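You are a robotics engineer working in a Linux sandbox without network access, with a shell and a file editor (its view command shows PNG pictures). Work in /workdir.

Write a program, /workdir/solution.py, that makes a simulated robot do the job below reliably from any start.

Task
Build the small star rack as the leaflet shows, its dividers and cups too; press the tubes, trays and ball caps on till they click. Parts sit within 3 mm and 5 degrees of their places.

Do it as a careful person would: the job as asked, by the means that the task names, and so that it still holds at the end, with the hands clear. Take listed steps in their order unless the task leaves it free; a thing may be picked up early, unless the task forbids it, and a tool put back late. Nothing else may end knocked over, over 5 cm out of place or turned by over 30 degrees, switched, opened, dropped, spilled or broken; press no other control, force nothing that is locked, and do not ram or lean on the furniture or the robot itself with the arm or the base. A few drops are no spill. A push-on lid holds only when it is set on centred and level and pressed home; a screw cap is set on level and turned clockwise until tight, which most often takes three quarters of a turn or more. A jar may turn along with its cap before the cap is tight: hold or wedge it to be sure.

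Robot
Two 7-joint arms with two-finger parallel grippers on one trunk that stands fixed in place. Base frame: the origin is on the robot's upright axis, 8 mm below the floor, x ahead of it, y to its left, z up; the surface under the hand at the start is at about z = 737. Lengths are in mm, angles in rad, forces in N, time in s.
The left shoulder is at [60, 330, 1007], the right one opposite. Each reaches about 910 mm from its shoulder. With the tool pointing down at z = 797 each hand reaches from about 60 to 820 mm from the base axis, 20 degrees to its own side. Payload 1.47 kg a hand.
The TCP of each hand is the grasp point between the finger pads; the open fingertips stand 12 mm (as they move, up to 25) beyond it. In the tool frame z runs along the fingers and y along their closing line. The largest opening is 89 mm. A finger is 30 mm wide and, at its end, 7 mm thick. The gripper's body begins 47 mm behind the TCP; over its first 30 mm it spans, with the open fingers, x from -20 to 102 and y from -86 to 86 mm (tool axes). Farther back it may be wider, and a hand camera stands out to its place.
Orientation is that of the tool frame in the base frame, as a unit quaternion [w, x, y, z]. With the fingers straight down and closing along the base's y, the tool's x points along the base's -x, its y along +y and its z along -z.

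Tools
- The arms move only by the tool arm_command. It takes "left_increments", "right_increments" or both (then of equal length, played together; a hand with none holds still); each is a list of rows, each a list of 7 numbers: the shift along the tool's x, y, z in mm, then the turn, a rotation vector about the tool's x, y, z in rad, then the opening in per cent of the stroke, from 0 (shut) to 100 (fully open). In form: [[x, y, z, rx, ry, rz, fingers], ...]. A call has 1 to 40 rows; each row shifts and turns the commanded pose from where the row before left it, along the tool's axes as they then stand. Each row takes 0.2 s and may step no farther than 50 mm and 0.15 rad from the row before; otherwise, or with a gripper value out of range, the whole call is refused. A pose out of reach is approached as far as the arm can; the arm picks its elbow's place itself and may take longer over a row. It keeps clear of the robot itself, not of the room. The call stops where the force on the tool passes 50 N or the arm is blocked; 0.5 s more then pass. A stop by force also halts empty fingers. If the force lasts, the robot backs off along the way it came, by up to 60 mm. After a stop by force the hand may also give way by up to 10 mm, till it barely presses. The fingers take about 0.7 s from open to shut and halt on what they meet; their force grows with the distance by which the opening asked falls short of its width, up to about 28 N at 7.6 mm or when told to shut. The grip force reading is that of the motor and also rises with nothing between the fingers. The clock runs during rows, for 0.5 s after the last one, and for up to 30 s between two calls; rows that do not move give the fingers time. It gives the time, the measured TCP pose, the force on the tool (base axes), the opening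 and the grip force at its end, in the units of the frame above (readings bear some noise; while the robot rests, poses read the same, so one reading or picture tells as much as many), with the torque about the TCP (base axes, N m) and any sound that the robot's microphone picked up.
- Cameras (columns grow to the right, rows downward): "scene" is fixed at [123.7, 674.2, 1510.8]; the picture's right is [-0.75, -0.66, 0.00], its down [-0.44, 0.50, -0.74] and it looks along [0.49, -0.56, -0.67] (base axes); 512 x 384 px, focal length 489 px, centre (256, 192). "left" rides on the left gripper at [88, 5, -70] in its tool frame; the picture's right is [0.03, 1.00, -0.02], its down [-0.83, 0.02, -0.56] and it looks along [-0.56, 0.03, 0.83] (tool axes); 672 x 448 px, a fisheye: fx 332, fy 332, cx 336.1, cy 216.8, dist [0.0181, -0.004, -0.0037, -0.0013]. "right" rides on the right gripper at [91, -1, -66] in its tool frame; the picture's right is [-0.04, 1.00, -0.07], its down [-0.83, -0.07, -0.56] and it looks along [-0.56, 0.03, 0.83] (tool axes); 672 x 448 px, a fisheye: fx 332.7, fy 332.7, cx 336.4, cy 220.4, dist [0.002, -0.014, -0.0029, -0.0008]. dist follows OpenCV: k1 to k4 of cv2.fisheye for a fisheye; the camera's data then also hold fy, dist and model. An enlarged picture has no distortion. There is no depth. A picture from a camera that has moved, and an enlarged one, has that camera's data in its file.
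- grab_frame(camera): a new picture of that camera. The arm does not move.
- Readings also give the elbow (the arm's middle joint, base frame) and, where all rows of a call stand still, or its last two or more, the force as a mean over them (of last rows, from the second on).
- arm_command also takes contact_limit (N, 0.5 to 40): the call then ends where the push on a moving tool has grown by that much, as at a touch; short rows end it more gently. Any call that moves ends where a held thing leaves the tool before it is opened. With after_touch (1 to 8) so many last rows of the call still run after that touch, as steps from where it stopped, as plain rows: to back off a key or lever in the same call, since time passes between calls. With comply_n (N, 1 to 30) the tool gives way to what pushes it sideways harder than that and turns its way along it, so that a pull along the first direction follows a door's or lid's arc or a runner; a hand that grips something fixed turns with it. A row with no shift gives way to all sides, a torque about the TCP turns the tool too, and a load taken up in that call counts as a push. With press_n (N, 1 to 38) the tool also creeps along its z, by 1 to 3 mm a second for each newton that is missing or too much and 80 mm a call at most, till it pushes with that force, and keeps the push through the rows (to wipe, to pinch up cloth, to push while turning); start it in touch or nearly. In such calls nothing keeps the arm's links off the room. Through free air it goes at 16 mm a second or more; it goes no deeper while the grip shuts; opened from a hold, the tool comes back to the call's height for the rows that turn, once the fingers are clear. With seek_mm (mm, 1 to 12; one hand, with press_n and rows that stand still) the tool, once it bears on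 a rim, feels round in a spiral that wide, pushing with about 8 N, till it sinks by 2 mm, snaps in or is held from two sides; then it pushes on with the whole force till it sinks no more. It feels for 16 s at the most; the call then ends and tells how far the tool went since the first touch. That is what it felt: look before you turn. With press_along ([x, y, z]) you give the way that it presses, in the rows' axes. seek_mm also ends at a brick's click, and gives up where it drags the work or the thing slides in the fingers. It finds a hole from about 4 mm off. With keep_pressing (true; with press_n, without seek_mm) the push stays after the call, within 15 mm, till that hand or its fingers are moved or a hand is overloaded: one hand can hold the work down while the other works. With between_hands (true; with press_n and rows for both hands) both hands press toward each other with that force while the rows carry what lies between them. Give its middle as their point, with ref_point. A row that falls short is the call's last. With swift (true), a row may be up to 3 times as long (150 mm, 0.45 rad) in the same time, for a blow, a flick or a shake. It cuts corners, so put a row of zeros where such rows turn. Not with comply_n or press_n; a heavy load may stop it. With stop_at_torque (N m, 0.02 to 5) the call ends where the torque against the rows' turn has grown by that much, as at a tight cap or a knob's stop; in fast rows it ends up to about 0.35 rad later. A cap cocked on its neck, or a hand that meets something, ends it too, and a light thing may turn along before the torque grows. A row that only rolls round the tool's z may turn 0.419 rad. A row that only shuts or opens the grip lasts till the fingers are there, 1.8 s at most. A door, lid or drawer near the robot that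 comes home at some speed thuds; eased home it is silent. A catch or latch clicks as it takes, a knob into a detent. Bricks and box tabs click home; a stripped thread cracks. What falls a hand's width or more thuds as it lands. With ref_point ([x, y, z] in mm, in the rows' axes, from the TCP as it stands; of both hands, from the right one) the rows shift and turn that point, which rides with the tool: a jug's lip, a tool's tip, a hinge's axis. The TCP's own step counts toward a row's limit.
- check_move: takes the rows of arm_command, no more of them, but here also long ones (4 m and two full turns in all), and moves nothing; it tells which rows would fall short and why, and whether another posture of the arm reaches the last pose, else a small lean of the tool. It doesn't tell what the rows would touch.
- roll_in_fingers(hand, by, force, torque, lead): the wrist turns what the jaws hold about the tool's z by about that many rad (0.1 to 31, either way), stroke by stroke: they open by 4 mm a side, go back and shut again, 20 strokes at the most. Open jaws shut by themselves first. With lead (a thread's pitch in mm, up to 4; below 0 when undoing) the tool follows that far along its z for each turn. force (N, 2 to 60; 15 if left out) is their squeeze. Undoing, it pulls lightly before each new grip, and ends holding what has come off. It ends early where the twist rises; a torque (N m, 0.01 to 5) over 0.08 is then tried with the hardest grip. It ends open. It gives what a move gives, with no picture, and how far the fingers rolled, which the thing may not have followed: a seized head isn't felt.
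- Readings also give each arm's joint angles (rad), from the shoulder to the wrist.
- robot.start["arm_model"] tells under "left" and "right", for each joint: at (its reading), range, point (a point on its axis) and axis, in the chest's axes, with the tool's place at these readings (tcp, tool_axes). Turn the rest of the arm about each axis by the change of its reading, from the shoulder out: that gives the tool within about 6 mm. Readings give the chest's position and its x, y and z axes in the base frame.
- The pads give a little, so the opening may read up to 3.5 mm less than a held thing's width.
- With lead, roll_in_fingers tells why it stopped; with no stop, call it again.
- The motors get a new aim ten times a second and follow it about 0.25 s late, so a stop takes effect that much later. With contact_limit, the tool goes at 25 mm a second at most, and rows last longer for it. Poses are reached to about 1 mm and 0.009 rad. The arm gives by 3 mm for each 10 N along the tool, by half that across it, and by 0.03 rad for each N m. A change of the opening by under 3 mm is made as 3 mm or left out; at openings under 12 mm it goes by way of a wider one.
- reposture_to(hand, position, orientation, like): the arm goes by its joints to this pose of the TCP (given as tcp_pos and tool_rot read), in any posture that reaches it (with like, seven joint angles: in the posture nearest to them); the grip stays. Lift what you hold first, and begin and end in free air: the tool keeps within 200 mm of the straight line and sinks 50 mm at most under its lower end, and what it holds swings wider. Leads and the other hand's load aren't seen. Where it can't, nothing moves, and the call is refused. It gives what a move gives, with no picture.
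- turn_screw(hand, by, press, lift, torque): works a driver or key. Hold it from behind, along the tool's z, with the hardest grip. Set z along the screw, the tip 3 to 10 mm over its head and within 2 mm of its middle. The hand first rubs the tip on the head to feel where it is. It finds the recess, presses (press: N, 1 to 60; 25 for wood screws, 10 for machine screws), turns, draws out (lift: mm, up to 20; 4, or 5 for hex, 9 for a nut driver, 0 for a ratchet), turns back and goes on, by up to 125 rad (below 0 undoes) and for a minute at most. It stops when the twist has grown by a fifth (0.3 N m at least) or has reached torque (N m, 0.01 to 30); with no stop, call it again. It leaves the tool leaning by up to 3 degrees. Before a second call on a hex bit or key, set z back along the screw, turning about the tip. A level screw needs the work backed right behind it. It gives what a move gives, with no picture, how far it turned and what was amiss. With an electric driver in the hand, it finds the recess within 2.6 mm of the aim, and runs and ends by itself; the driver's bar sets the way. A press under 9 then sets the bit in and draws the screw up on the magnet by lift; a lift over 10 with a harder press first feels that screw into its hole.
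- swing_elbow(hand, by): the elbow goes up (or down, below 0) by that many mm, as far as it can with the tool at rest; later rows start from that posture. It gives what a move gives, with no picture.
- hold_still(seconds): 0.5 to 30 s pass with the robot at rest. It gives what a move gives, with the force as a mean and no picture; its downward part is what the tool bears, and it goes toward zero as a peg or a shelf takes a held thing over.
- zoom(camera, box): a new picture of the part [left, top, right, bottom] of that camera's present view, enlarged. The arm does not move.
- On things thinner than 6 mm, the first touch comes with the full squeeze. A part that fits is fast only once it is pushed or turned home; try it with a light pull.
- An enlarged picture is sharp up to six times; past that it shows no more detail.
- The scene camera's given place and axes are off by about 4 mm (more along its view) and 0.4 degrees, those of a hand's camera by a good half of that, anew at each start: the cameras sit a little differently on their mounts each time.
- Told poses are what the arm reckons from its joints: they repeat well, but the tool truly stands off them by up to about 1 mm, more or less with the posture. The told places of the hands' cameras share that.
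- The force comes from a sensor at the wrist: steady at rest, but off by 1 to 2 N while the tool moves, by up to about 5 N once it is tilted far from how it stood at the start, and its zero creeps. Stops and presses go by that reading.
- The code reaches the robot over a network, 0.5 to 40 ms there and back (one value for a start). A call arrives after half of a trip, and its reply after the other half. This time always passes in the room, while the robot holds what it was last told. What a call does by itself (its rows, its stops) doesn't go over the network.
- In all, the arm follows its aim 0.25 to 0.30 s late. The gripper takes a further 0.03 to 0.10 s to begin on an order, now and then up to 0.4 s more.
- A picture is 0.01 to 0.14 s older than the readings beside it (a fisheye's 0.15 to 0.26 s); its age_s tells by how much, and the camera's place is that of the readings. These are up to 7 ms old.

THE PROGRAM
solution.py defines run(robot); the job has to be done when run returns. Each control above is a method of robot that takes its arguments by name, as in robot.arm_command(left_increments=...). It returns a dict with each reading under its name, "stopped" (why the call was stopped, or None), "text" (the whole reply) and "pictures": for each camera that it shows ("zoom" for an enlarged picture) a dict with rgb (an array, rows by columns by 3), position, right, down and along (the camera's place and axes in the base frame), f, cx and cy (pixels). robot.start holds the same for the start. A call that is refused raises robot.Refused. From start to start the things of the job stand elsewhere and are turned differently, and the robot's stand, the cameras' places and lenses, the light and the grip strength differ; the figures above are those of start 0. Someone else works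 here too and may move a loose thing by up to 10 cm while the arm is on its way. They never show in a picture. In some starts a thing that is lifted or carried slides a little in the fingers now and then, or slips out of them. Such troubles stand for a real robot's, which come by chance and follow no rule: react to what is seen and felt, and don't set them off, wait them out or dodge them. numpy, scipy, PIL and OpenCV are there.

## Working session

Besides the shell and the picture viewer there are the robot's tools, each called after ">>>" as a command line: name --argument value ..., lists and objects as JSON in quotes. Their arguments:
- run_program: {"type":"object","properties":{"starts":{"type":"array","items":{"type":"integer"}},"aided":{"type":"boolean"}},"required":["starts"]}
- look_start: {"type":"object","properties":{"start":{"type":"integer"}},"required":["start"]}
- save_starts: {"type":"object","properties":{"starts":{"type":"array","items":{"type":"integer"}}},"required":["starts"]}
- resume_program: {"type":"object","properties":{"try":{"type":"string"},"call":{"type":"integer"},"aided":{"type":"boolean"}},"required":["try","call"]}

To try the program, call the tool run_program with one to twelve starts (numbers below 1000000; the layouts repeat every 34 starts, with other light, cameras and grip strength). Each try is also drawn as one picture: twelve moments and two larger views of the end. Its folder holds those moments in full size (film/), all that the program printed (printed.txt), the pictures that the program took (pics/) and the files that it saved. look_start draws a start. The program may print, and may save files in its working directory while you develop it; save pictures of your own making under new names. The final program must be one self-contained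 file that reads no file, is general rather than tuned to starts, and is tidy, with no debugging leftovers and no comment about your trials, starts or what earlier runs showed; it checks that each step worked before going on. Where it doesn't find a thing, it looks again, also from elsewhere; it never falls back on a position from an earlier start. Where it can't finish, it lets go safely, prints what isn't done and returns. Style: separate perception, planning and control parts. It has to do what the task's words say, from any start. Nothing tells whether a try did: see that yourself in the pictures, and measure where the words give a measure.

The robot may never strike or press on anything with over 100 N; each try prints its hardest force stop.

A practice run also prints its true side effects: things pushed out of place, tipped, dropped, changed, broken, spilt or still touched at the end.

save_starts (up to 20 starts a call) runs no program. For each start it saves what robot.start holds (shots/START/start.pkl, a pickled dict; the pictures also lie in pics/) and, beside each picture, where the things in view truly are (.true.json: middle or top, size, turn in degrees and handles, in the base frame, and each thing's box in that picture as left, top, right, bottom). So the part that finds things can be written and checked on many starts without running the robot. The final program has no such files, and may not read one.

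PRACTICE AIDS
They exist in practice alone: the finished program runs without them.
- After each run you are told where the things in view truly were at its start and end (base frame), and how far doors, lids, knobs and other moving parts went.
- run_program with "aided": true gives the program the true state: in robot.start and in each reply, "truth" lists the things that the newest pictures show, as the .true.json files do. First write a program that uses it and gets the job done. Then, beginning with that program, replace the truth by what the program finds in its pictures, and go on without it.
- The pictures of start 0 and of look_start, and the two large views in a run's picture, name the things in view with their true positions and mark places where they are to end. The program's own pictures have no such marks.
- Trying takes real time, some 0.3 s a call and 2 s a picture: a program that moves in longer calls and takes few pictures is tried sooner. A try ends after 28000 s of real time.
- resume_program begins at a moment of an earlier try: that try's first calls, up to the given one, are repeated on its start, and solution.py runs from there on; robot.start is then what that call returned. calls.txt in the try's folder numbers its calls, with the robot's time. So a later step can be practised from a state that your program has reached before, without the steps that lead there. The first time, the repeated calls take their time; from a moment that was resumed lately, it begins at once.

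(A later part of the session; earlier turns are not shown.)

```bash
cd /workdir && cat src/50_* src/55_*
```

```text
# ======================================================================================
# PLANNING: what an arm can reach
# ======================================================================================

DOWN = np.diag([-1.0, 1.0, -1.0])
JOINT_GIVE = np.array([0.6, 0.6, 1.15, 1.15, 1.15, 1.45, 1.45]) * 1e-6  # rad for each N mm


def tool_axes(way, spin):
    """Axes of a tool that points along a way; with the way straight down, spin 0 has its camera toward the robot."""
    return swing(-Z, unit(way)) @ turn(Z * spin) @ DOWN


def spin_of(tool):
    return yaw_of(swing(tool[:3, 2], -Z) @ tool[:3, :3] @ DOWN)


def many_turns(axis, angles):
    cross = np.cross(np.eye(3), axis)
    return np.eye(3) + np.sin(angles)[:, None, None] * cross + (1 - np.cos(angles))[:, None, None] * (cross @ cross)


class Chain:
    """An arm's joints. It is solved for many poses at once, always in the posture with the elbow on top."""

    def __init__(self, start, side):
        model = start["arm_model"][side]
        chest = pose(start["chest position"], np.transpose(start["chest axes"]))
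        self.points = apply(chest, model["point"])
        self.axes = unit(np.array(model["axis"]) @ chest[:3, :3].T)
        self.zero, self.limits = np.array(model["at"]), np.array(model["range"])
        self.tool = chest @ pose(model["tcp"], np.transpose(model["tool_axes"]))
        self.shoulder = self.points[0]
        self.span = length(self.points[3] - self.points[1]) + length(self.points[4] - self.points[3])
        self.handed = -np.sign(self.axes[0, 2])

    def forward(self, joints):
        """Tool poses, and a point on the axis and the axis of each joint."""
        motion = np.tile(np.eye(4), (len(joints), 1, 1))
        points, axes = np.empty((2, len(joints), 7, 3))
        for k, (point, axis) in enumerate(zip(self.points, self.axes)):
            points[:, k], axes[:, k] = motion[:, :3, :3] @ point + motion[:, :3, 3], motion[:, :3, :3] @ axis
            step = np.tile(np.eye(4), (len(joints), 1, 1))
            step[:, :3, :3] = many_turns(axis, joints[:, k] - self.zero[k])
            step[:, :3, 3] = point - step[:, :3, :3] @ point
            motion = motion @ step
        return motion @ self.tool, points, axes

    def bearing(self, tools):
        """Direction from the shoulder to the flange, seen from above."""
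        way = tools[..., :3, 3] - 150 * tools[..., :3, 2] - self.shoulder
        return np.arctan2(way[..., 1], way[..., 0])

    def solve(self, tools):
        """Joint angles for tool poses, and by how much (about in mm) they miss them."""
        joints = np.tile([0, 0.3, 0, 1.8, 0, 1.2, 0], (len(tools), 1))
        joints[:, 0] = -self.handed * self.bearing(tools)
        free = np.array([1, 1, 0, 1, 1, 1, 1])
        for round_ in range(24):
            reached, points, axes = self.forward(joints)
            if round_ < 2:
                across, along = (np.sum(tools[:, :3, 0] * reached[:, :3, k], 1) for k in (1, 0))
                joints[:, 6] += np.arctan2(across, along) * np.sum(axes[:, 6] * reached[:, :3, 2], 1)
                continue
            twist = Rotation.from_matrix(tools[:, :3, :3] @ reached[:, :3, :3].transpose(0, 2, 1)).as_rotvec()
            miss = np.hstack([tools[:, :3, 3] - reached[:, :3, 3], 250 * twist])
            slopes = np.concatenate([np.cross(axes, reached[:, None, :3, 3] - points), 250 * axes], 2) * free[:, None]
            normal = slopes @ slopes.transpose(0, 2, 1) + 15.0 ** 2 * np.eye(7)
            change = np.linalg.solve(normal, slopes @ miss[..., None])[..., 0]
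            joints += change / np.maximum(np.abs(change).max(1, keepdims=True) / 0.4, 1)
            joints[:, 3] = np.maximum(joints[:, 3], 0.5)
        joints[:, 6] = wrap(joints[:, 6])
        return joints, length(miss)

    def strain(self, tools, counted=7):
        """For each tool pose a cost that is infinite out of reach, points along the wrist and the forearm, and the joints."""
        joints, miss = self.solve(tools)
        points = self.forward(joints)[1]
        stretch = length(points[:, 4] - self.shoulder) / self.span
        room = np.minimum(joints - self.limits[:, 0], self.limits[:, 1] - joints)[:, :counted].min(1)
        cost = (np.maximum(stretch - 0.86, 0) / 0.08) ** 2 + (np.maximum(0.42 - stretch, 0) / 0.05) ** 2
        cost += (np.maximum(0.6 - room, 0) / 0.35) ** 2 + (joints[:, 4] / 1.2) ** 2 + (np.maximum(joints[:, 5] - 1.9, 0) / 0.4) ** 2
        cost += (np.maximum(0.55 - joints[:, 5], 0) / 0.25) ** 2
        cost[(miss > 1) | (stretch > 0.98) | (room < 0.12) | (joints[:, 5] < 0.15) | (np.abs(joints[:, 4]) > 2)] = np.inf
        wrist, elbow = points[:, 4], points[:, 3]
        knuckle = tools[:, :3, 3] - 245 * tools[:, :3, 2]
        return cost, np.stack([knuckle, wrist] + [wrist + share * (elbow - wrist) for share in (0.25, 0.5, 0.75)], 1), joints

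    def give(self, joints, force):
        """The shift and the turn by which the tool gives way to a force on it."""
        tool, points, axes = (result[0] for result in self.forward(joints[None]))
        slopes = np.hstack([np.cross(axes, tool[:3, 3] - points), axes])
        along = tool[:3, 2] * (tool[:3, 2] @ force)
        return (JOINT_GIVE * (slopes[:, :3] @ force)) @ slopes + np.r_[0.15 * force + 0.2 * along, 0, 0, 0]

    def winding(self, tool, last_joint):
        """The tool's spin, counted so that it changes without a jump over the last joint's whole range."""
        guess = self.bearing(tool) + self.handed * last_joint + math.pi
        return guess + wrap(spin_of(tool) - guess)


# ======================================================================================
# PLANNING: room for the hand, and routes through free air
# ======================================================================================

class Trouble(Exception):
    """A step did not go as planned."""


SKINS = {kind: shape.skin(1.0) for kind, shape in SHAPES.items()}
HULLS = {kind: shape.skin(9.0) for kind, shape in SHAPES.items()}
MAP_CORNER, MAP_SIZE = np.array((60, -800)), np.array((960, 1600))


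def stamp(heights, points):
    cells = np.clip(np.rint(points[:, :2] - MAP_CORNER).astype(int), 0, MAP_SIZE - 1)
    np.maximum.at(heights.ravel(), cells @ (MAP_SIZE[1], 1), points[:, 2].astype(np.float32))


@functools.lru_cache(maxsize=2)
def ground(x, y, top, yaw):
    """Heights of the table and the board, with the leaflet behind the board and the things beside it fenced off."""
    board = level_pose(x, y, top, yaw)
    cells = grid(*[np.arange(corner, corner + size) for corner, size in zip(MAP_CORNER, MAP_SIZE)]).reshape(*MAP_SIZE, 2)
    local = (cells - (x, y)) @ board[:2, :2]
    heights = np.where((np.abs(local) <= BOARD_HALF).all(-1), 0.0, -BOARD_THICKNESS)
    heights += np.clip(2 * (local[..., 0] - BOARD_HALF[0] - 30), 0, 280) * (local[..., 1] > 50)
    heights = np.where(np.abs(local[..., 1]) > BOARD_HALF[1] + 160, np.maximum(heights, 140), heights)
    heights = (heights + top).astype(np.float32)
    stamp(heights, apply(board, STANDS.skin(1.0)))
    return heights


class Terrain:
    """The height of whatever stands on the table, as seen from above."""

    def __init__(self, board, parts):
        self.top, self.widened = board[2, 3], {}
        self.fine = ground(*board[:3, 3], yaw_of(board)).copy()
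        for part in parts:
            stamp(self.fine, apply(part.at, SKINS[part.kind]))

    def heights(self, points, margin):
        """The greatest height within a margin (mm) to the side of each point."""
        cell = 1 if margin < 10 else 4
        if margin not in self.widened:
            pooled = cv2.dilate(self.fine, np.ones((cell, cell)), anchor=(0, 0))[::cell, ::cell]
            reach = steps(round(margin / cell), 1)
            self.widened[margin] = cv2.dilate(pooled, (np.hypot(reach[:, None], reach) <= reach[-1] + 0.3).astype(np.uint8))
        rows, columns = (np.clip(points[..., k] - MAP_CORNER[k] + 0.5, 0, MAP_SIZE[k] - 1).astype(int) // cell for k in (0, 1))
        return self.widened[margin][rows, columns]

    def rise(self, points, margin):
        """By how much each set of points has to rise to be over everything within a margin to the side."""
        return (self.heights(points, margin) - points[..., 2]).max(-1)

    def rise_in_transit(self, points, margin):
        """The same with that margin below too, and high enough to pass over a tube that stands anywhere."""
        return np.maximum(self.rise(points, margin), self.top + TUBE_LENGTH - points[..., 2].min(-1)) + margin


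@functools.lru_cache(maxsize=64)
def hand_points(arm, opening):
    """Points on the fingers, and on the rest of the hand, in the tool frame."""
    fingers, body = finger_shape(opening), hand_shape(opening, arm.mount).skin(13.0)
    return fingers.skin(5.5), body[fingers.distance(body) > 0.5]


ARM_RADIUS = 56
# Margins to the side (mm), each with the cost of having less.
FINGER_ROOM = ((2, np.inf), (4, 1.0), (8, 0.3))
BODY_ROOM = ((6, np.inf), (16, 0.7), (28, 0.2))
ARM_ROOM = ((ARM_RADIUS, np.inf), (ARM_RADIUS + 28, 0.7))


def rate(arm, terrain, tools, opening, lift=0.0):
    """A cost for going down to each tool pose from a little above: infinite where the arm can't or has no room."""
    cost = 0.5 * (tools[:, 2, 1] / 0.15) ** 2
    cost[(tools[:, 2, 2] > -0.45) | (cost > 4) | (length(tools[:, :3, 3] - arm.chain.shoulder) > 930)] = np.inf
    for points, levels, below in zip(hand_points(arm, round(opening)), (FINGER_ROOM, BODY_ROOM), (0, 1)):
        open_ = np.flatnonzero(np.isfinite(cost))
        placed = apply_each(tools[open_], points)
        for margin, penalty in levels:
            cost[open_[terrain.rise(placed, margin) + max(below * margin, 0.7) > 0]] += penalty
    open_ = np.flatnonzero(np.isfinite(cost))
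    if len(open_):
        strain, links, joints = arm.chain.strain(np.concatenate([tools[open_], shifted(tools[open_], Z * lift)]))
        cost[open_] += strain.reshape(2, -1).max(0) + 0.08 * np.abs(joints[:len(open_), 6] - arm.joints[6])
        for margin, penalty in ARM_ROOM:
            cost[open_[terrain.rise(links[:len(open_)], margin) + margin > 0]] += penalty
    return cost


def upper_hull(xs, ys):
    """The lowest concave curve that lies over the points, at their xs."""
    hull = []
    for x, y in zip(xs, ys):
        while len(hull) > 1 and (hull[-1][0] - hull[-2][0]) * (y - hull[-2][1]) >= (hull[-1][1] - hull[-2][1]) * (x - hull[-2][0]):
            hull.pop()
        hull.append((x, y))
    return np.interp(xs, *np.transpose(hull))


def resample(poses, marks, count):
    """So many poses along a path, evenly spaced by the marks that its poses bear; the first pose is left out."""
    places = np.interp(np.linspace(0, marks[-1], count + 1)[1:], marks, np.arange(len(poses)))
    firsts = np.minimum(places.astype(int), len(poses) - 2)
    return [between(poses[first], poses[first + 1], place - first) for first, place in zip(firsts, places)]


def mileage(poses):
    """How far the hand's outer parts have gone at each pose of a path."""
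    gaps = np.array([gap_between(a, b) for a, b in zip(poses, poses[1:])])
    return np.r_[0, np.cumsum(np.maximum(gaps[:, 0], 300 * gaps[:, 1]) + 1e-6)]


# Margins (mm) of a route, each with the longest row that keeps within it and with how far from the ends it holds.
PACES = ((6, 8.0, -1), (12, 20.0, 20), (24, 42.0, 55))


def arc_over(terrain, body, start, goal, spins, via, extra):
    """A path that turns the tool evenly, bends toward a via point, and arches over what is in its way."""
    corners = [start[:3, 3], (start[:3, 3] + goal[:3, 3]) / 2 + via, goal[:3, 3]]
    flat = length(np.diff(corners, axis=0)[:, :2]).sum()
    span = flat + 150 * (abs(spins[1] - spins[0]) + angle_between(start[:3, 2], goal[:3, 2]))
    shares = np.linspace(0, 1, math.ceil(span / 8) + 2)
    tools = np.array([pose((1 - s) ** 2 * corners[0] + 2 * s * (1 - s) * corners[1] + s * s * corners[2],
                           tool_axes((1 - s) * start[:3, 2] + s * goal[:3, 2], (1 - s) * spins[0] + s * spins[1])) for s in shares])
    placed, from_ends = apply_each(tools, body), span * np.minimum(shares, 1 - shares)
    rise = np.max([terrain.rise_in_transit(placed, margin) * (from_ends > far) for margin, _, far in PACES], 0)
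    rise = np.maximum(rise, 0) + extra * (from_ends > 0)
    tools[:, 2, 3] = upper_hull(shares, tools[:, 2, 3] + rise)
    path = [start, *tools, goal]
    marks = mileage(path)
    return np.array([start] + resample(path, marks, math.ceil(marks[-1] / 7)))


def plan_route(arm, terrain, goal, opening=None):
    """Poses, one to a row, that take the hand and its load to a goal; the rows are short where there is little room."""
    body = np.vstack([hand_shape(width, arm.mount).skin(16.0) for width in {arm.opening, arm.opening if opening is None else opening}]
                     + ([apply(arm.load.held, HULLS[arm.load.part.kind])] if arm.load else []))
    spins = arm.chain.winding(arm.aim, arm.joints[6]), arm.chain.winding(goal, arm.chain.solve(goal[None])[0][0, 6])
    inward = unit((arm.chain.shoulder - (arm.aim[:3, 3] + goal[:3, 3]) / 2) * (1, 1, 0))
    vias = [(0 * X, 0), (160 * inward, 0), (-200 * X, 0), (360 * inward, 0), (-400 * X, 0), (0 * X, 70), (260 * inward, 70), (-160 * inward, 0)]
    best_cost, best = np.inf, None
    for via, extra in vias:
        path = arc_over(terrain, body, arm.aim, goal, spins, via, extra)
        strain, links, _ = arm.chain.strain(path[::3], 6)
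        inner = slice(1, -1) if len(strain) > 2 else slice(None)
        tight = (terrain.rise(links[inner], ARM_RADIUS) + ARM_RADIUS > 0).any()
        cost = min(strain[inner].max(), 60) + 30 * tight + len(path) / 40
        if cost < best_cost:
            best_cost, best = cost, path
        if not tight and strain[inner].max() < max(strain[0], strain[-1]) + 1 and path[:, 2, 3].max() < path[[0, -1], 2, 3].max() + 120:
            break
    if best_cost >= 60:
        raise Trouble(f"the {arm.side} arm has no way to where it should go")
    placed, marks = apply_each(best, body), mileage(best)
    pace = np.max([np.where(terrain.rise_in_transit(placed, margin) < 2, row, PACES[0][1]) for margin, row, _ in PACES], 0)
    pace = np.minimum(ndimage.minimum_filter1d(pace, 7), 8 + 0.7 * np.minimum(marks + 10, marks[-1] - marks))
    times = np.r_[0, np.cumsum(np.diff(marks) / np.minimum(pace[1:], pace[:-1]))]
    return resample(best, times, math.ceil(times[-1]))
```

```bash
cd /workdir && cat src/60_* src/70_*
```

```text
# ======================================================================================
# PLANNING: grasps, places to put things, and poses to press and to look from
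# ======================================================================================

class Grasp:
    """A pinch of a part: the tool's pose in the part's frame, the width between the pads, and where on them it sits."""

    def __init__(self, tool, width, pad, cost=0.0):
        self.tool, self.width, self.pad, self.cost = tool, width, pad, cost
        self.opening = width + (11.0 if width < 6 else 9.0)

    def fits(self, opening):
        """Whether shut fingers that stand this far apart may hold the part in this way."""
        return max(self.width - 4.6, 0.35 * self.width) < opening < self.width + 2.6


def pinch(point, width, yaw, tilt, pad=(0, 10), cost=0.0, twist=0):
    """The grasp of a point of a part by a point of the pads (along x, and back from the tips); angles in degrees.

    With yaw 0 the fingers close along the part's y; a positive tilt about that line raises the camera."""
    axes = turn(Z * yaw * DEG) @ DOWN @ turn(Y * tilt * DEG) @ turn(Z * twist * DEG)
    pad = np.array((pad[0], 0, fingertip(width) - pad[1]))
    return Grasp(pose(point - axes @ pad, axes), width, pad, cost)


def lean_cost(tilt):
    return 0.35 * (tilt / 30) ** 2


# A round part that lies is taken with a corner of the pads, by a tool that leans as far as it will over the seat.
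BALL = Z * BALL_HEIGHT
GRASPS = {
    "tray": [pinch((88, 0, RIM - 12), 3, yaw, tilt, (0, 12), lean_cost(tilt)) for yaw in (90, -90) for tilt in range(-30, 31, 10)],
    "divider": [pinch(Z * 31, 3.1, 90, tilt, cost=lean_cost(tilt)) for tilt in range(-45, 31, 15)],
    "tube": [pinch(Z * 58, 16, 0, tilt, (0, 11), lean_cost(tilt)) for tilt in range(-30, 31, 15)]
    + [pinch(Z * 50, 16, 0, tilt, (-10, 5.6), 1.5) for tilt in (-35, -45, -55)]
    + [pinch(Z * 35, 16, 0, -90, (0, 6.5), 1.5)],
    "cap": [pinch(BALL, 21, 0, tilt, (0, 9), lean_cost(tilt)) for tilt in (-25, -12, 0, 20)]
    + [pinch(BALL, 21, 0, tilt, (-8.5, 6.8), 0.8 + lean_cost(tilt + 42)) for tilt in (-26, -34, -42, -50, -58, -70, -110)]
    + [pinch(BALL, 21, 0, 56, (8.5, 6.8), 2.0)]
    + [pinch(BALL, 21, 0, tilt, (0, depth), cost) for tilt in (-83, 83) for depth, cost in ((8, 1.2), (3.8, 6.0))]
    + [pinch(Z * 14, 28, 0, -90, (x, 7.5), 3.0, twist) for x in (-7, 0, 7) for twist in (90, -90)],
    "cup": [pinch((18.1, 0, 36), 1.8, yaw, tilt, cost=lean_cost(tilt)) for yaw in (90, -90) for tilt in range(-20, 21, 10)]
    + [pinch((3, 0, 30), 56, yaw, tilt, cost=1.2 + lean_cost(tilt)) for yaw in (0, 180) for tilt in (-45, -30, -15, 0, 20, 45)],
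}


def spins(count):
    return np.array([level_pose(0, 0, 0, 2 * math.pi * k / count) for k in range(count)])


# The moves that bring each kind onto itself.
SYMMETRIES = {"tray": spins(2), "divider": spins(2), "cup": spins(1), "cap": spins(24),
              "tube": np.concatenate([spins(24), pose(Z * TUBE_LENGTH, turn(Y * math.pi)) @ spins(24)])}
ROUND = ("tube", "cap")
APPROACH = 35.0


def squared_up(kind, at):
    """A round part's pose turned about its own axis so that its y is level, or along the base's y if it stands."""
    if kind not in ROUND:
        return at
    level = np.cross(Z, at[:3, 2]) if tilt_of(at) > 0.1 else np.cross(at[:3, 2], X)
    return at @ level_pose(0, 0, 0, math.atan2(-level @ at[:3, 0], level @ at[:3, 1]))


def nearest_like(kind, goal, at):
    """Of the poses in which a part looks as it does at a goal, the one nearest to a given pose."""
    goal = min(goal @ SYMMETRIES[kind], key=lambda other: gap_between(other, at)[1])
    return pose(goal[:3, 3], swing(at[:3, 2], goal[:3, 2]) @ at[:3, :3]) if kind in ROUND else goal


def rate_grasps(arms, terrain, kind, poses, grasps=None):
    """The cost and the best tool pose of each grasp of a part at some poses: arms by poses by grasps."""
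    grasps = grasps or GRASPS[kind]
    poses = np.array([squared_up(kind, at) for at in poses])
    tools = poses[:, None, None] @ SYMMETRIES[kind] @ np.array([grasp.tool for grasp in grasps])[:, None]
    costs, openings = np.empty((len(arms), *tools.shape[:3])), np.array([grasp.opening for grasp in grasps])
    for (k, arm), opening in itertools.product(enumerate(arms), set(openings)):
        chosen = tools[:, openings == opening]
        costs[k][:, openings == opening] = rate(arm, terrain, chosen.reshape(-1, 4, 4), opening, APPROACH).reshape(chosen.shape[:3])
    best = np.take_along_axis(tools[None], costs.argmin(-1)[..., None, None, None], 3)[:, :, :, 0]
    return costs.min(-1) + [grasp.cost / 2 for grasp in grasps], best


class Load:
    """A part in a hand; held is its pose in the tool frame."""

    def __init__(self, part, grasp, held):
        self.part, self.grasp, self.held = part, grasp, held

    def as_grasp(self):
        return Grasp(inverse(self.held), self.grasp.width, self.grasp.pad)


class Pick:
    """How to take a part so that the same hand can bring it to a goal."""

    def __init__(self, arm, grasp, tool, cost):
        self.arm, self.grasp, self.tool, self.cost = arm, grasp, tool, cost


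HARDEST = 16.0


def plan_pick(arms, terrain, part, goal):
    """The best Pick, or None; the terrain is without the part."""
    costs, tools = rate_grasps(arms, terrain, part.kind, [part.at, goal])
    totals = costs.sum(1) + [[0.0 if arm.busy else 0.3] for arm in arms]
    k, g = np.unravel_index(totals.argmin(), totals.shape)
    return Pick(arms[k], GRASPS[part.kind][g], tools[k, 0, g], totals[k, g]) if totals[k, g] < HARDEST else None


def plan_put(arm, terrain, goal):
    """The tool pose that brings an arm's load to a goal, or None."""
    load = arm.load
    costs, tools = rate_grasps([arm], terrain, load.part.kind, [goal], [load.as_grasp()])
    return tools[0, 0, 0] if costs.min() < HARDEST else None


def transfer_costs(arms, scene, parts, goals):
    """The cost of bringing each of some like parts to each goal with one hand."""
    ends = rate_grasps(arms, Terrain(scene.board, scene.built), parts[0].kind, goals)[0]
    starts = [rate_grasps(arms, Terrain(scene.board, scene.others(part)), part.kind, [part.at])[0] for part in parts]
    return np.array([(start + ends).min((0, 2)) for start in starts])


def choose_pair(arms, scene, parts, goals):
    """Which part to bring to which goal next, as two indices; the rest should stay easy too."""
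    costs = np.minimum(transfer_costs(arms, scene, parts, goals), HARDEST)
    if len(parts) > len(goals):
        costs = costs - np.clip(250 - length([part.middle[:2] - scene.rack[:2, 3] for part in parts]), 0, None)[:, None] / 25
    return min(zip(*linear_sum_assignment(costs)), key=lambda pair: costs[pair])


FOOTPRINT = {"tray": 116, "divider": 60, "tube": 36, "cap": 16, "cup": 38}


def free_spots(terrain, board, kind, count=7):
    """Roomy spots on the bare board, well apart, those between the two arms first."""
    radius = FOOTPRINT[kind]
    spots = apply(board, grid(*[steps(half - radius - 8, 10) for half in BOARD_HALF], [0]))
    spots = spots[terrain.heights(spots, radius + 12) < terrain.top + 1]
    crowding = sum(terrain.heights(spots, radius + margin) > terrain.top + height for margin, height in ((32, 1), (56, 20), (96, 100)))
    chosen = []
    for spot in spots[np.argsort(length(spots[:, :2] - (400, 0)) + 90 * crowding)]:
        if len(chosen) < count and all(length(spot - other) > 70 for other in chosen):
            chosen.append(spot)
    return chosen


def resting_poses(kind, spot):
    """Ways to put a part down at a spot; a round one may also lie."""
    rests = RESTS[kind] if kind in ROUND else RESTS[kind][:1]
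    return [level_pose(*spot, yaw) @ rest for rest, period in rests
            for yaw in np.arange(0, max(360 if kind == "cup" else period, 1), 30) * DEG]


def plan_stopover(arms, now, later, board, kind, first_leg, goal):
    """Where to put a part down so that it can be taken from there to a goal, or None.

    now and later are the terrains of the two legs; first_leg rates resting poses in a terrain."""
    both = Terrain(board, [])
    both.fine = np.maximum(now.fine, later.fine)
    rests = [rest for spot in free_spots(both, board, kind) for rest in resting_poses(kind, spot)]
    if not rests:
        return None
    costs = rate_grasps(arms, later, kind, [goal] + rests)[0]
    second = (costs[:, :1] + costs[:, 1:]).min((0, 2))
    totals = first_leg(rests) + np.minimum(second, HARDEST + 4) + [0.5 * (tilt_of(rest) > 0.5) for rest in rests]
    return rests[totals.argmin()] if np.isfinite(totals.min()) else None


def plan_relay(arms, scene, part, goal, later=None):
    """Where to put a loose part down first, as it can't go to its goal from where it is, or later won't be able to."""
    now = Terrain(scene.board, scene.others(part))

    def first_leg(rests):
        costs = rate_grasps(arms, now, part.kind, [part.at] + rests)[0]
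        totals = (costs[:, :1] + costs[:, 1:]).min((0, 2))
        return np.where(totals < HARDEST, totals, np.inf)

    return plan_stopover(arms, now, later or now, scene.board, part.kind, first_leg, goal)


def plan_unload(arms, arm, scene, goal):
    """Where an arm can put its load down for another try."""
    now, load = Terrain(scene.board, scene.parts), arm.load

    def first_leg(rests):
        return rate_grasps([arm], now, load.part.kind, rests, [load.as_grasp()])[0][0, :, 0]

    return plan_stopover(arms, now, now, scene.board, load.part.kind, first_leg, goal)


def stays_in_reach(arms, part, goal, later):
    """Whether a part can still be taken, for a goal or a stopover, when the terrain has become a later one."""
    costs = rate_grasps(arms, later, part.kind, [part.at, goal])[0]
    return costs.sum(1).min() < HARDEST / 2 or (part.kind in ROUND and costs[:, 0].min() < 2.5)


def outside_rack(sites, points, beyond=(8, 8)):
    """How far the nearest of some points is from the outline of a rack at each site."""
    local = (points[None, :, :2] - sites[:, None, :2, 3]) @ sites[:, :2, :2]
    return length(np.maximum(np.abs(local) - POSTS[0] - beyond, 0)).min(1)


def choose_site(arms, scene, base):
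    """The base tray's place: flat on the board, in easy reach to the top, and with room round it. It may stay."""
    board = scene.board
    places = grid(steps(105, 7.5), steps(200, 20), [0], np.arange(0, 180, 15) * DEG)
    sites = np.array([base.at] + [board @ level_pose(*place) for place in places])
    feet = apply_each(sites, np.c_[POSTS, np.zeros(4)])
    stretch = np.min([length(feet[..., :2] - arm.chain.shoulder[:2]) for arm in arms], 0)
    cost = np.sum((np.maximum(stretch - 570, 0) / 70) ** 2, 1) + 1.5 * sites[:, 0, 0] ** 2
    cost += (sites[:, 1, 3] / 80) ** 2 + 1.5 * (np.arange(len(sites)) > 0)
    cost[(np.abs(apply(inverse(board), feet)[..., :2]) > BOARD_HALF - 9).any((1, 2))] = np.inf
    cost[outside_rack(sites, apply(board, STANDS.skin(8.0))) < 2] = np.inf
    dividers = []
    for part in scene.others(base):
        open_ = np.flatnonzero(np.isfinite(cost))
        gap = outside_rack(sites[open_], apply(part.at, HULLS[part.kind][::1 + len(HULLS[part.kind]) // 300]))
        cost[open_] += np.where(gap < 8, {"cap": 2.0, "cup": 8.0, "tube": 8.0, "divider": 30.0, "tray": np.inf}[part.kind], 0)
        cost[open_] += np.clip(1 - gap / {"cap": 110, "cup": 90, "tube": 50, "tray": 30, "divider": 25}[part.kind], 0, 1)
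        if part.kind == "divider":
            dividers.append(outside_rack(sites, part.middle[None]))
    for gap in np.sort(dividers, 0)[2:]:
        cost += 3 * np.clip(1 - gap / 85, 0, 1)
    if not np.isfinite(cost.min()):
        raise Trouble("there is no room for the rack on the board")
    return sites[cost.argmin()]


def many_tools(leans, spin_count):
    """Axes of tools that lean by some angles (degrees) toward eight sides, with so many spins each."""
    ways = [turn(Z * side * math.pi / 4) @ turn(Y * lean * DEG) @ -Z for lean in leans for side in range(8 if lean else 1)]
    return np.array([pose(axes=tool_axes(way, 2 * math.pi * k / spin_count)) for way in ways for k in range(spin_count)])


LOOKING_TOOLS = many_tools((0, 13, 26, 40, 55), 12)
PRESSING_TOOLS = np.array([level_pose(0, 0, 0, yaw) @ pose(axes=DOWN @ turn(Y * tilt * DEG))
                           for yaw in np.arange(0, 360, 15) * DEG for tilt in (0, -12, -22, -32, 15, 28)])


def best_tool(arms, terrain, tools, costs, opening, lift=0.0):
    """The arm and the tool pose with the least cost, counting the given costs of the poses (arms by poses)."""
    totals = np.array([costs[k] + rate(arm, terrain, tools[k], opening, lift) + 0.4 * (not arm.busy) for k, arm in enumerate(arms)])
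    k, n = np.unravel_index(totals.argmin(), totals.shape)
    if totals[k, n] > 2 * HARDEST:
        raise Trouble("no arm can get there")
    return arms[k], tools[k][n]


def plan_press(arms, terrain, spot):
    """The arm, and the pose at which its shut fingertips just touch a spot from above."""
    tools = PRESSING_TOOLS.copy()
    slant = tools[:, 2, 0]
    noses = np.stack([-11.9 * np.sign(slant.round(3)), 0 * slant, fingertip(0) - 4 + 0 * slant], 1)
    tools[:, :3, 3] = spot + 4 * Z - np.einsum("nij,nj->ni", tools[:, :3, :3], noses)
    costs = (np.abs(slant) > 0.01) * 0.6 + (slant / 0.35) ** 2
    arm, tool = best_tool(arms, terrain, [shifted(tools, 5 * Z)] * len(arms), [costs] * len(arms), 0, 20)
    return arm, shifted(tool, -5 * Z)


def plan_look(arms, terrain, target, distance, way=-Z, spin=None):
    """The arm and the pose from which its camera sees a target from a distance, as nearly along a way as can be."""
    tools, costs = [], []
    for arm in arms:
        sights = LOOKING_TOOLS[:, :3, :3] @ arm.mount[:3, :3] @ unit((0, -0.14, 1))
        cost = (np.arccos(np.clip(sights @ unit(way), -1, 1)) / 0.25) ** 2
        if spin is not None:
            cost += np.array([wrap(spin_of(tool) - spin) / 0.7 for tool in LOOKING_TOOLS]) ** 2
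        near = np.argsort(cost)[:90]
        tools.append(shifted(LOOKING_TOOLS[near], target - distance * sights[near] - LOOKING_TOOLS[near, :3, :3] @ arm.mount[:3, 3]))
        body = hand_shape(STROKE, arm.mount).skin(16.0)
        if arm.load:
            body = np.vstack([body, apply(arm.load.held, HULLS[arm.load.part.kind])])
        blocked = terrain.rise_in_transit(apply_each(tools[-1], body), 12) > 0
        costs.append(np.where(blocked, np.inf, cost[near] + 5.0 * bool(arm.load)))
    return best_tool(arms, terrain, tools, costs, STROKE)


# ======================================================================================
# CONTROL: one arm with its hand and camera
# ======================================================================================

class Arm:
    """at is the tool's measured pose, aim the commanded one; an arm is busy while it is out of its rest pose."""

    def __init__(self, robot, side):
        self.robot, self.side = robot, side
        self.chain = Chain(robot.start, side)
        self.load, self.busy, self.clicks = None, True, 0
        self.read(robot.start)
        self.aim, self.asked = self.at, STROKE
        self.lens = View(robot.start["pictures"][side])
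        self.told_mount = inverse(self.at) @ self.lens.told
        self.mount = calibrate_mount(self.lens, self.told_mount, self.opening)

    @property
    def rest(self):
        """The pose, well to the side, from which the camera watches the middle of the board."""
        side = np.sign(self.chain.shoulder[1])
        return pose((560, 480 * side, 1115), tool_axes((0, -0.5 * side, -1), -side * math.pi / 2))

    @property
    def wound(self):
        """Whether the upper arm has twisted far from the posture that the planner reckons with."""
        return abs(self.joints[2]) > 1.5

    def read(self, reply):
        w, x, y, z = reply[self.side + "_tool_rot"]
        self.at = pose(reply[self.side + "_tcp_pos"], Rotation.from_quat([x, y, z, w]).as_matrix())
        self.opening = reply[self.side + "_opening"]
        self.force = np.array(reply[self.side + "_wrist_force"])
        self.joints = np.array(reply[self.side + "_joint angles"])
        self.elbow = np.array(reply[self.side + "_elbow"])
        self.stopped = reply["stopped"]
        heard = str(reply.get("heard", ""))
        self.clicks += heard.count("snap") + heard.count("click")

    def rows(self, poses):
        moves = [inverse(a) @ b for a, b in zip([self.aim] + poses, poses)]
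        return [[float(value) for value in (*move[:3, 3], *turn_of(move), 100 * self.asked / STROKE)] for move in moves]

    def command(self, poses, **options):
        """Plays poses, one to a row, and tells whether all of them were played."""
        for first in range(0, len(poses), 40):
            batch = poses[first:first + 40]
            self.read(self.robot.arm_command(**{self.side + "_increments": self.rows(batch)}, **options))
            if self.stopped:
                way = unit(batch[-1][:3, 3] - self.aim[:3, 3])
                on_line = shifted(self.aim, way * (way @ (self.at[:3, 3] - self.aim[:3, 3])))
                self.aim = on_line if "row's line" in self.stopped else self.at
                if self.load and "left the tool" in self.stopped:
                    raise Slipped(self)
                return False
            self.aim = batch[-1]
        return True

    def line_to(self, goal, step):
        distance, angle = gap_between(self.aim, goal)
        count = max(math.ceil(max(distance, 300 * angle) / step - 1e-3), 1)
        return [between(self.aim, goal, (k + 1) / count) for k in range(count)]

    def can_follow(self, poses):
        rows = self.rows(poses[::-1 - len(poses) // 41][::-1])
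        return "every row is in reach" in self.robot.check_move(**{self.side + "_increments": rows})["text"]

    def follow(self, poses):
        """Plays poses through free air, and makes sure that the hand ends at the last one."""
        goal = poses[-1]
        for _ in range(3):
            if not self.command(poses + [goal]) and "left the tool" not in self.stopped:
                raise Trouble(f"the {self.side} arm was stopped on its way")
            if gap_between(self.at, self.aim)[0] > 1.5:
                self.command([self.aim] * 2)
            distance, angle = gap_between(self.at, goal)
            if distance < 2.5 and angle < 0.025:
                self.aim = between(self.aim, self.at, 0.35)
                return
            self.aim = self.at
            if distance > 40:
                break
            poses = self.line_to(goal, 8)
        raise Trouble(f"the {self.side} arm fell short")

    def move(self, goal, step=10.0):
        self.follow(self.line_to(goal, step))

    def settle(self, goal):
        """Comes down to just over a goal in small steps, making up for what the arm misses to the side."""
        for height in (6.0, 3.5, 2.0, 1.0, 0.4, 0.0, 0.0):
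            self.command(self.line_to(shifted(goal, Z * height), 5))
            self.aim = between(self.aim, self.at, 0.7)
            if height <= 2 and length((self.at - goal)[:2, 3]) < 0.35:
                break

    def feel(self, goal, force, step=5.0):
        """Goes straight toward a goal till the push grows by a force; tells how many mm are left."""
        self.command(self.line_to(goal, step) + [goal], contact_limit=force)
        return float(length(goal[:3, 3] - self.at[:3, 3])) if self.stopped else 0.0

    def bear_down(self, forces, idle):
        """From a touch, pushes straight down with each force in turn till there is a click, and eases off again.

        The aim makes up for the way that the arm gives, so that the fingers drag nothing aside."""
        touch, clicks = self.at, self.clicks
        for force in forces:
            give = self.chain.give(self.joints, force * Z + idle - self.force)
            give += 0.7 * np.r_[(self.at - touch)[:2, 3], 0, turn_of(self.at @ inverse(touch))]
            aim = pose(self.aim[:3, 3] - give[:3], turn(-give[3:]) @ self.aim[:3, :3])
            if not self.command(self.line_to(aim, 2.5) + [aim]) or self.clicks > clicks or gap_between(self.at, touch)[0] > 14:
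                break
        self.command(self.line_to(touch, 6))

    def set_opening(self, width):
        self.asked = width
        self.command([self.aim])

    def unwind(self):
        """Takes the planner's posture again; the hand has to be in free air."""
        x, y, z, w = Rotation.from_matrix(self.at[:3, :3]).as_quat()
        try:
            self.read(self.robot.reposture_to(hand=self.side, position=self.at[:3, 3].tolist(), orientation=[w, x, y, z],
                                              like=self.chain.solve(self.at[None])[0][0].tolist()))
        except self.robot.Refused:
            return
        self.aim = self.at

    def look(self, target=None, radius=60.0):
        """A picture of the hand's camera, enlarged around a target if one is given."""
        picture = None
        if target is not None:
            self.lens.camera = self.at @ self.mount
            middle, half = self.lens.project(target), max(radius * self.lens.scale(target), 40)
            box = np.clip([middle - half, middle + half], 0, self.lens.size)
            if (box[1] - box[0]).min() > half:
                picture = self.robot.zoom(camera=self.side, box=[int(value) for value in box.ravel()])["pictures"]["zoom"]
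        if picture is None:
            picture = self.robot.grab_frame(camera=self.side)["pictures"][self.side]
        view = View(picture, inverse(self.told_mount) @ self.mount)
        view.tool = view.told @ inverse(self.told_mount)
        view.hand.add_solids(hand_shape(self.opening, self.mount), view.tool)
        return view.mask([])


class Slipped(Trouble):
    """An arm no longer holds its load."""

    def __init__(self, arm):
        super().__init__(f"the {arm.load.part} is not in the {arm.side} hand")
        self.where = apply(arm.at @ arm.load.held, PROBES[arm.load.part.kind].mean(0))
        arm.load = None
```

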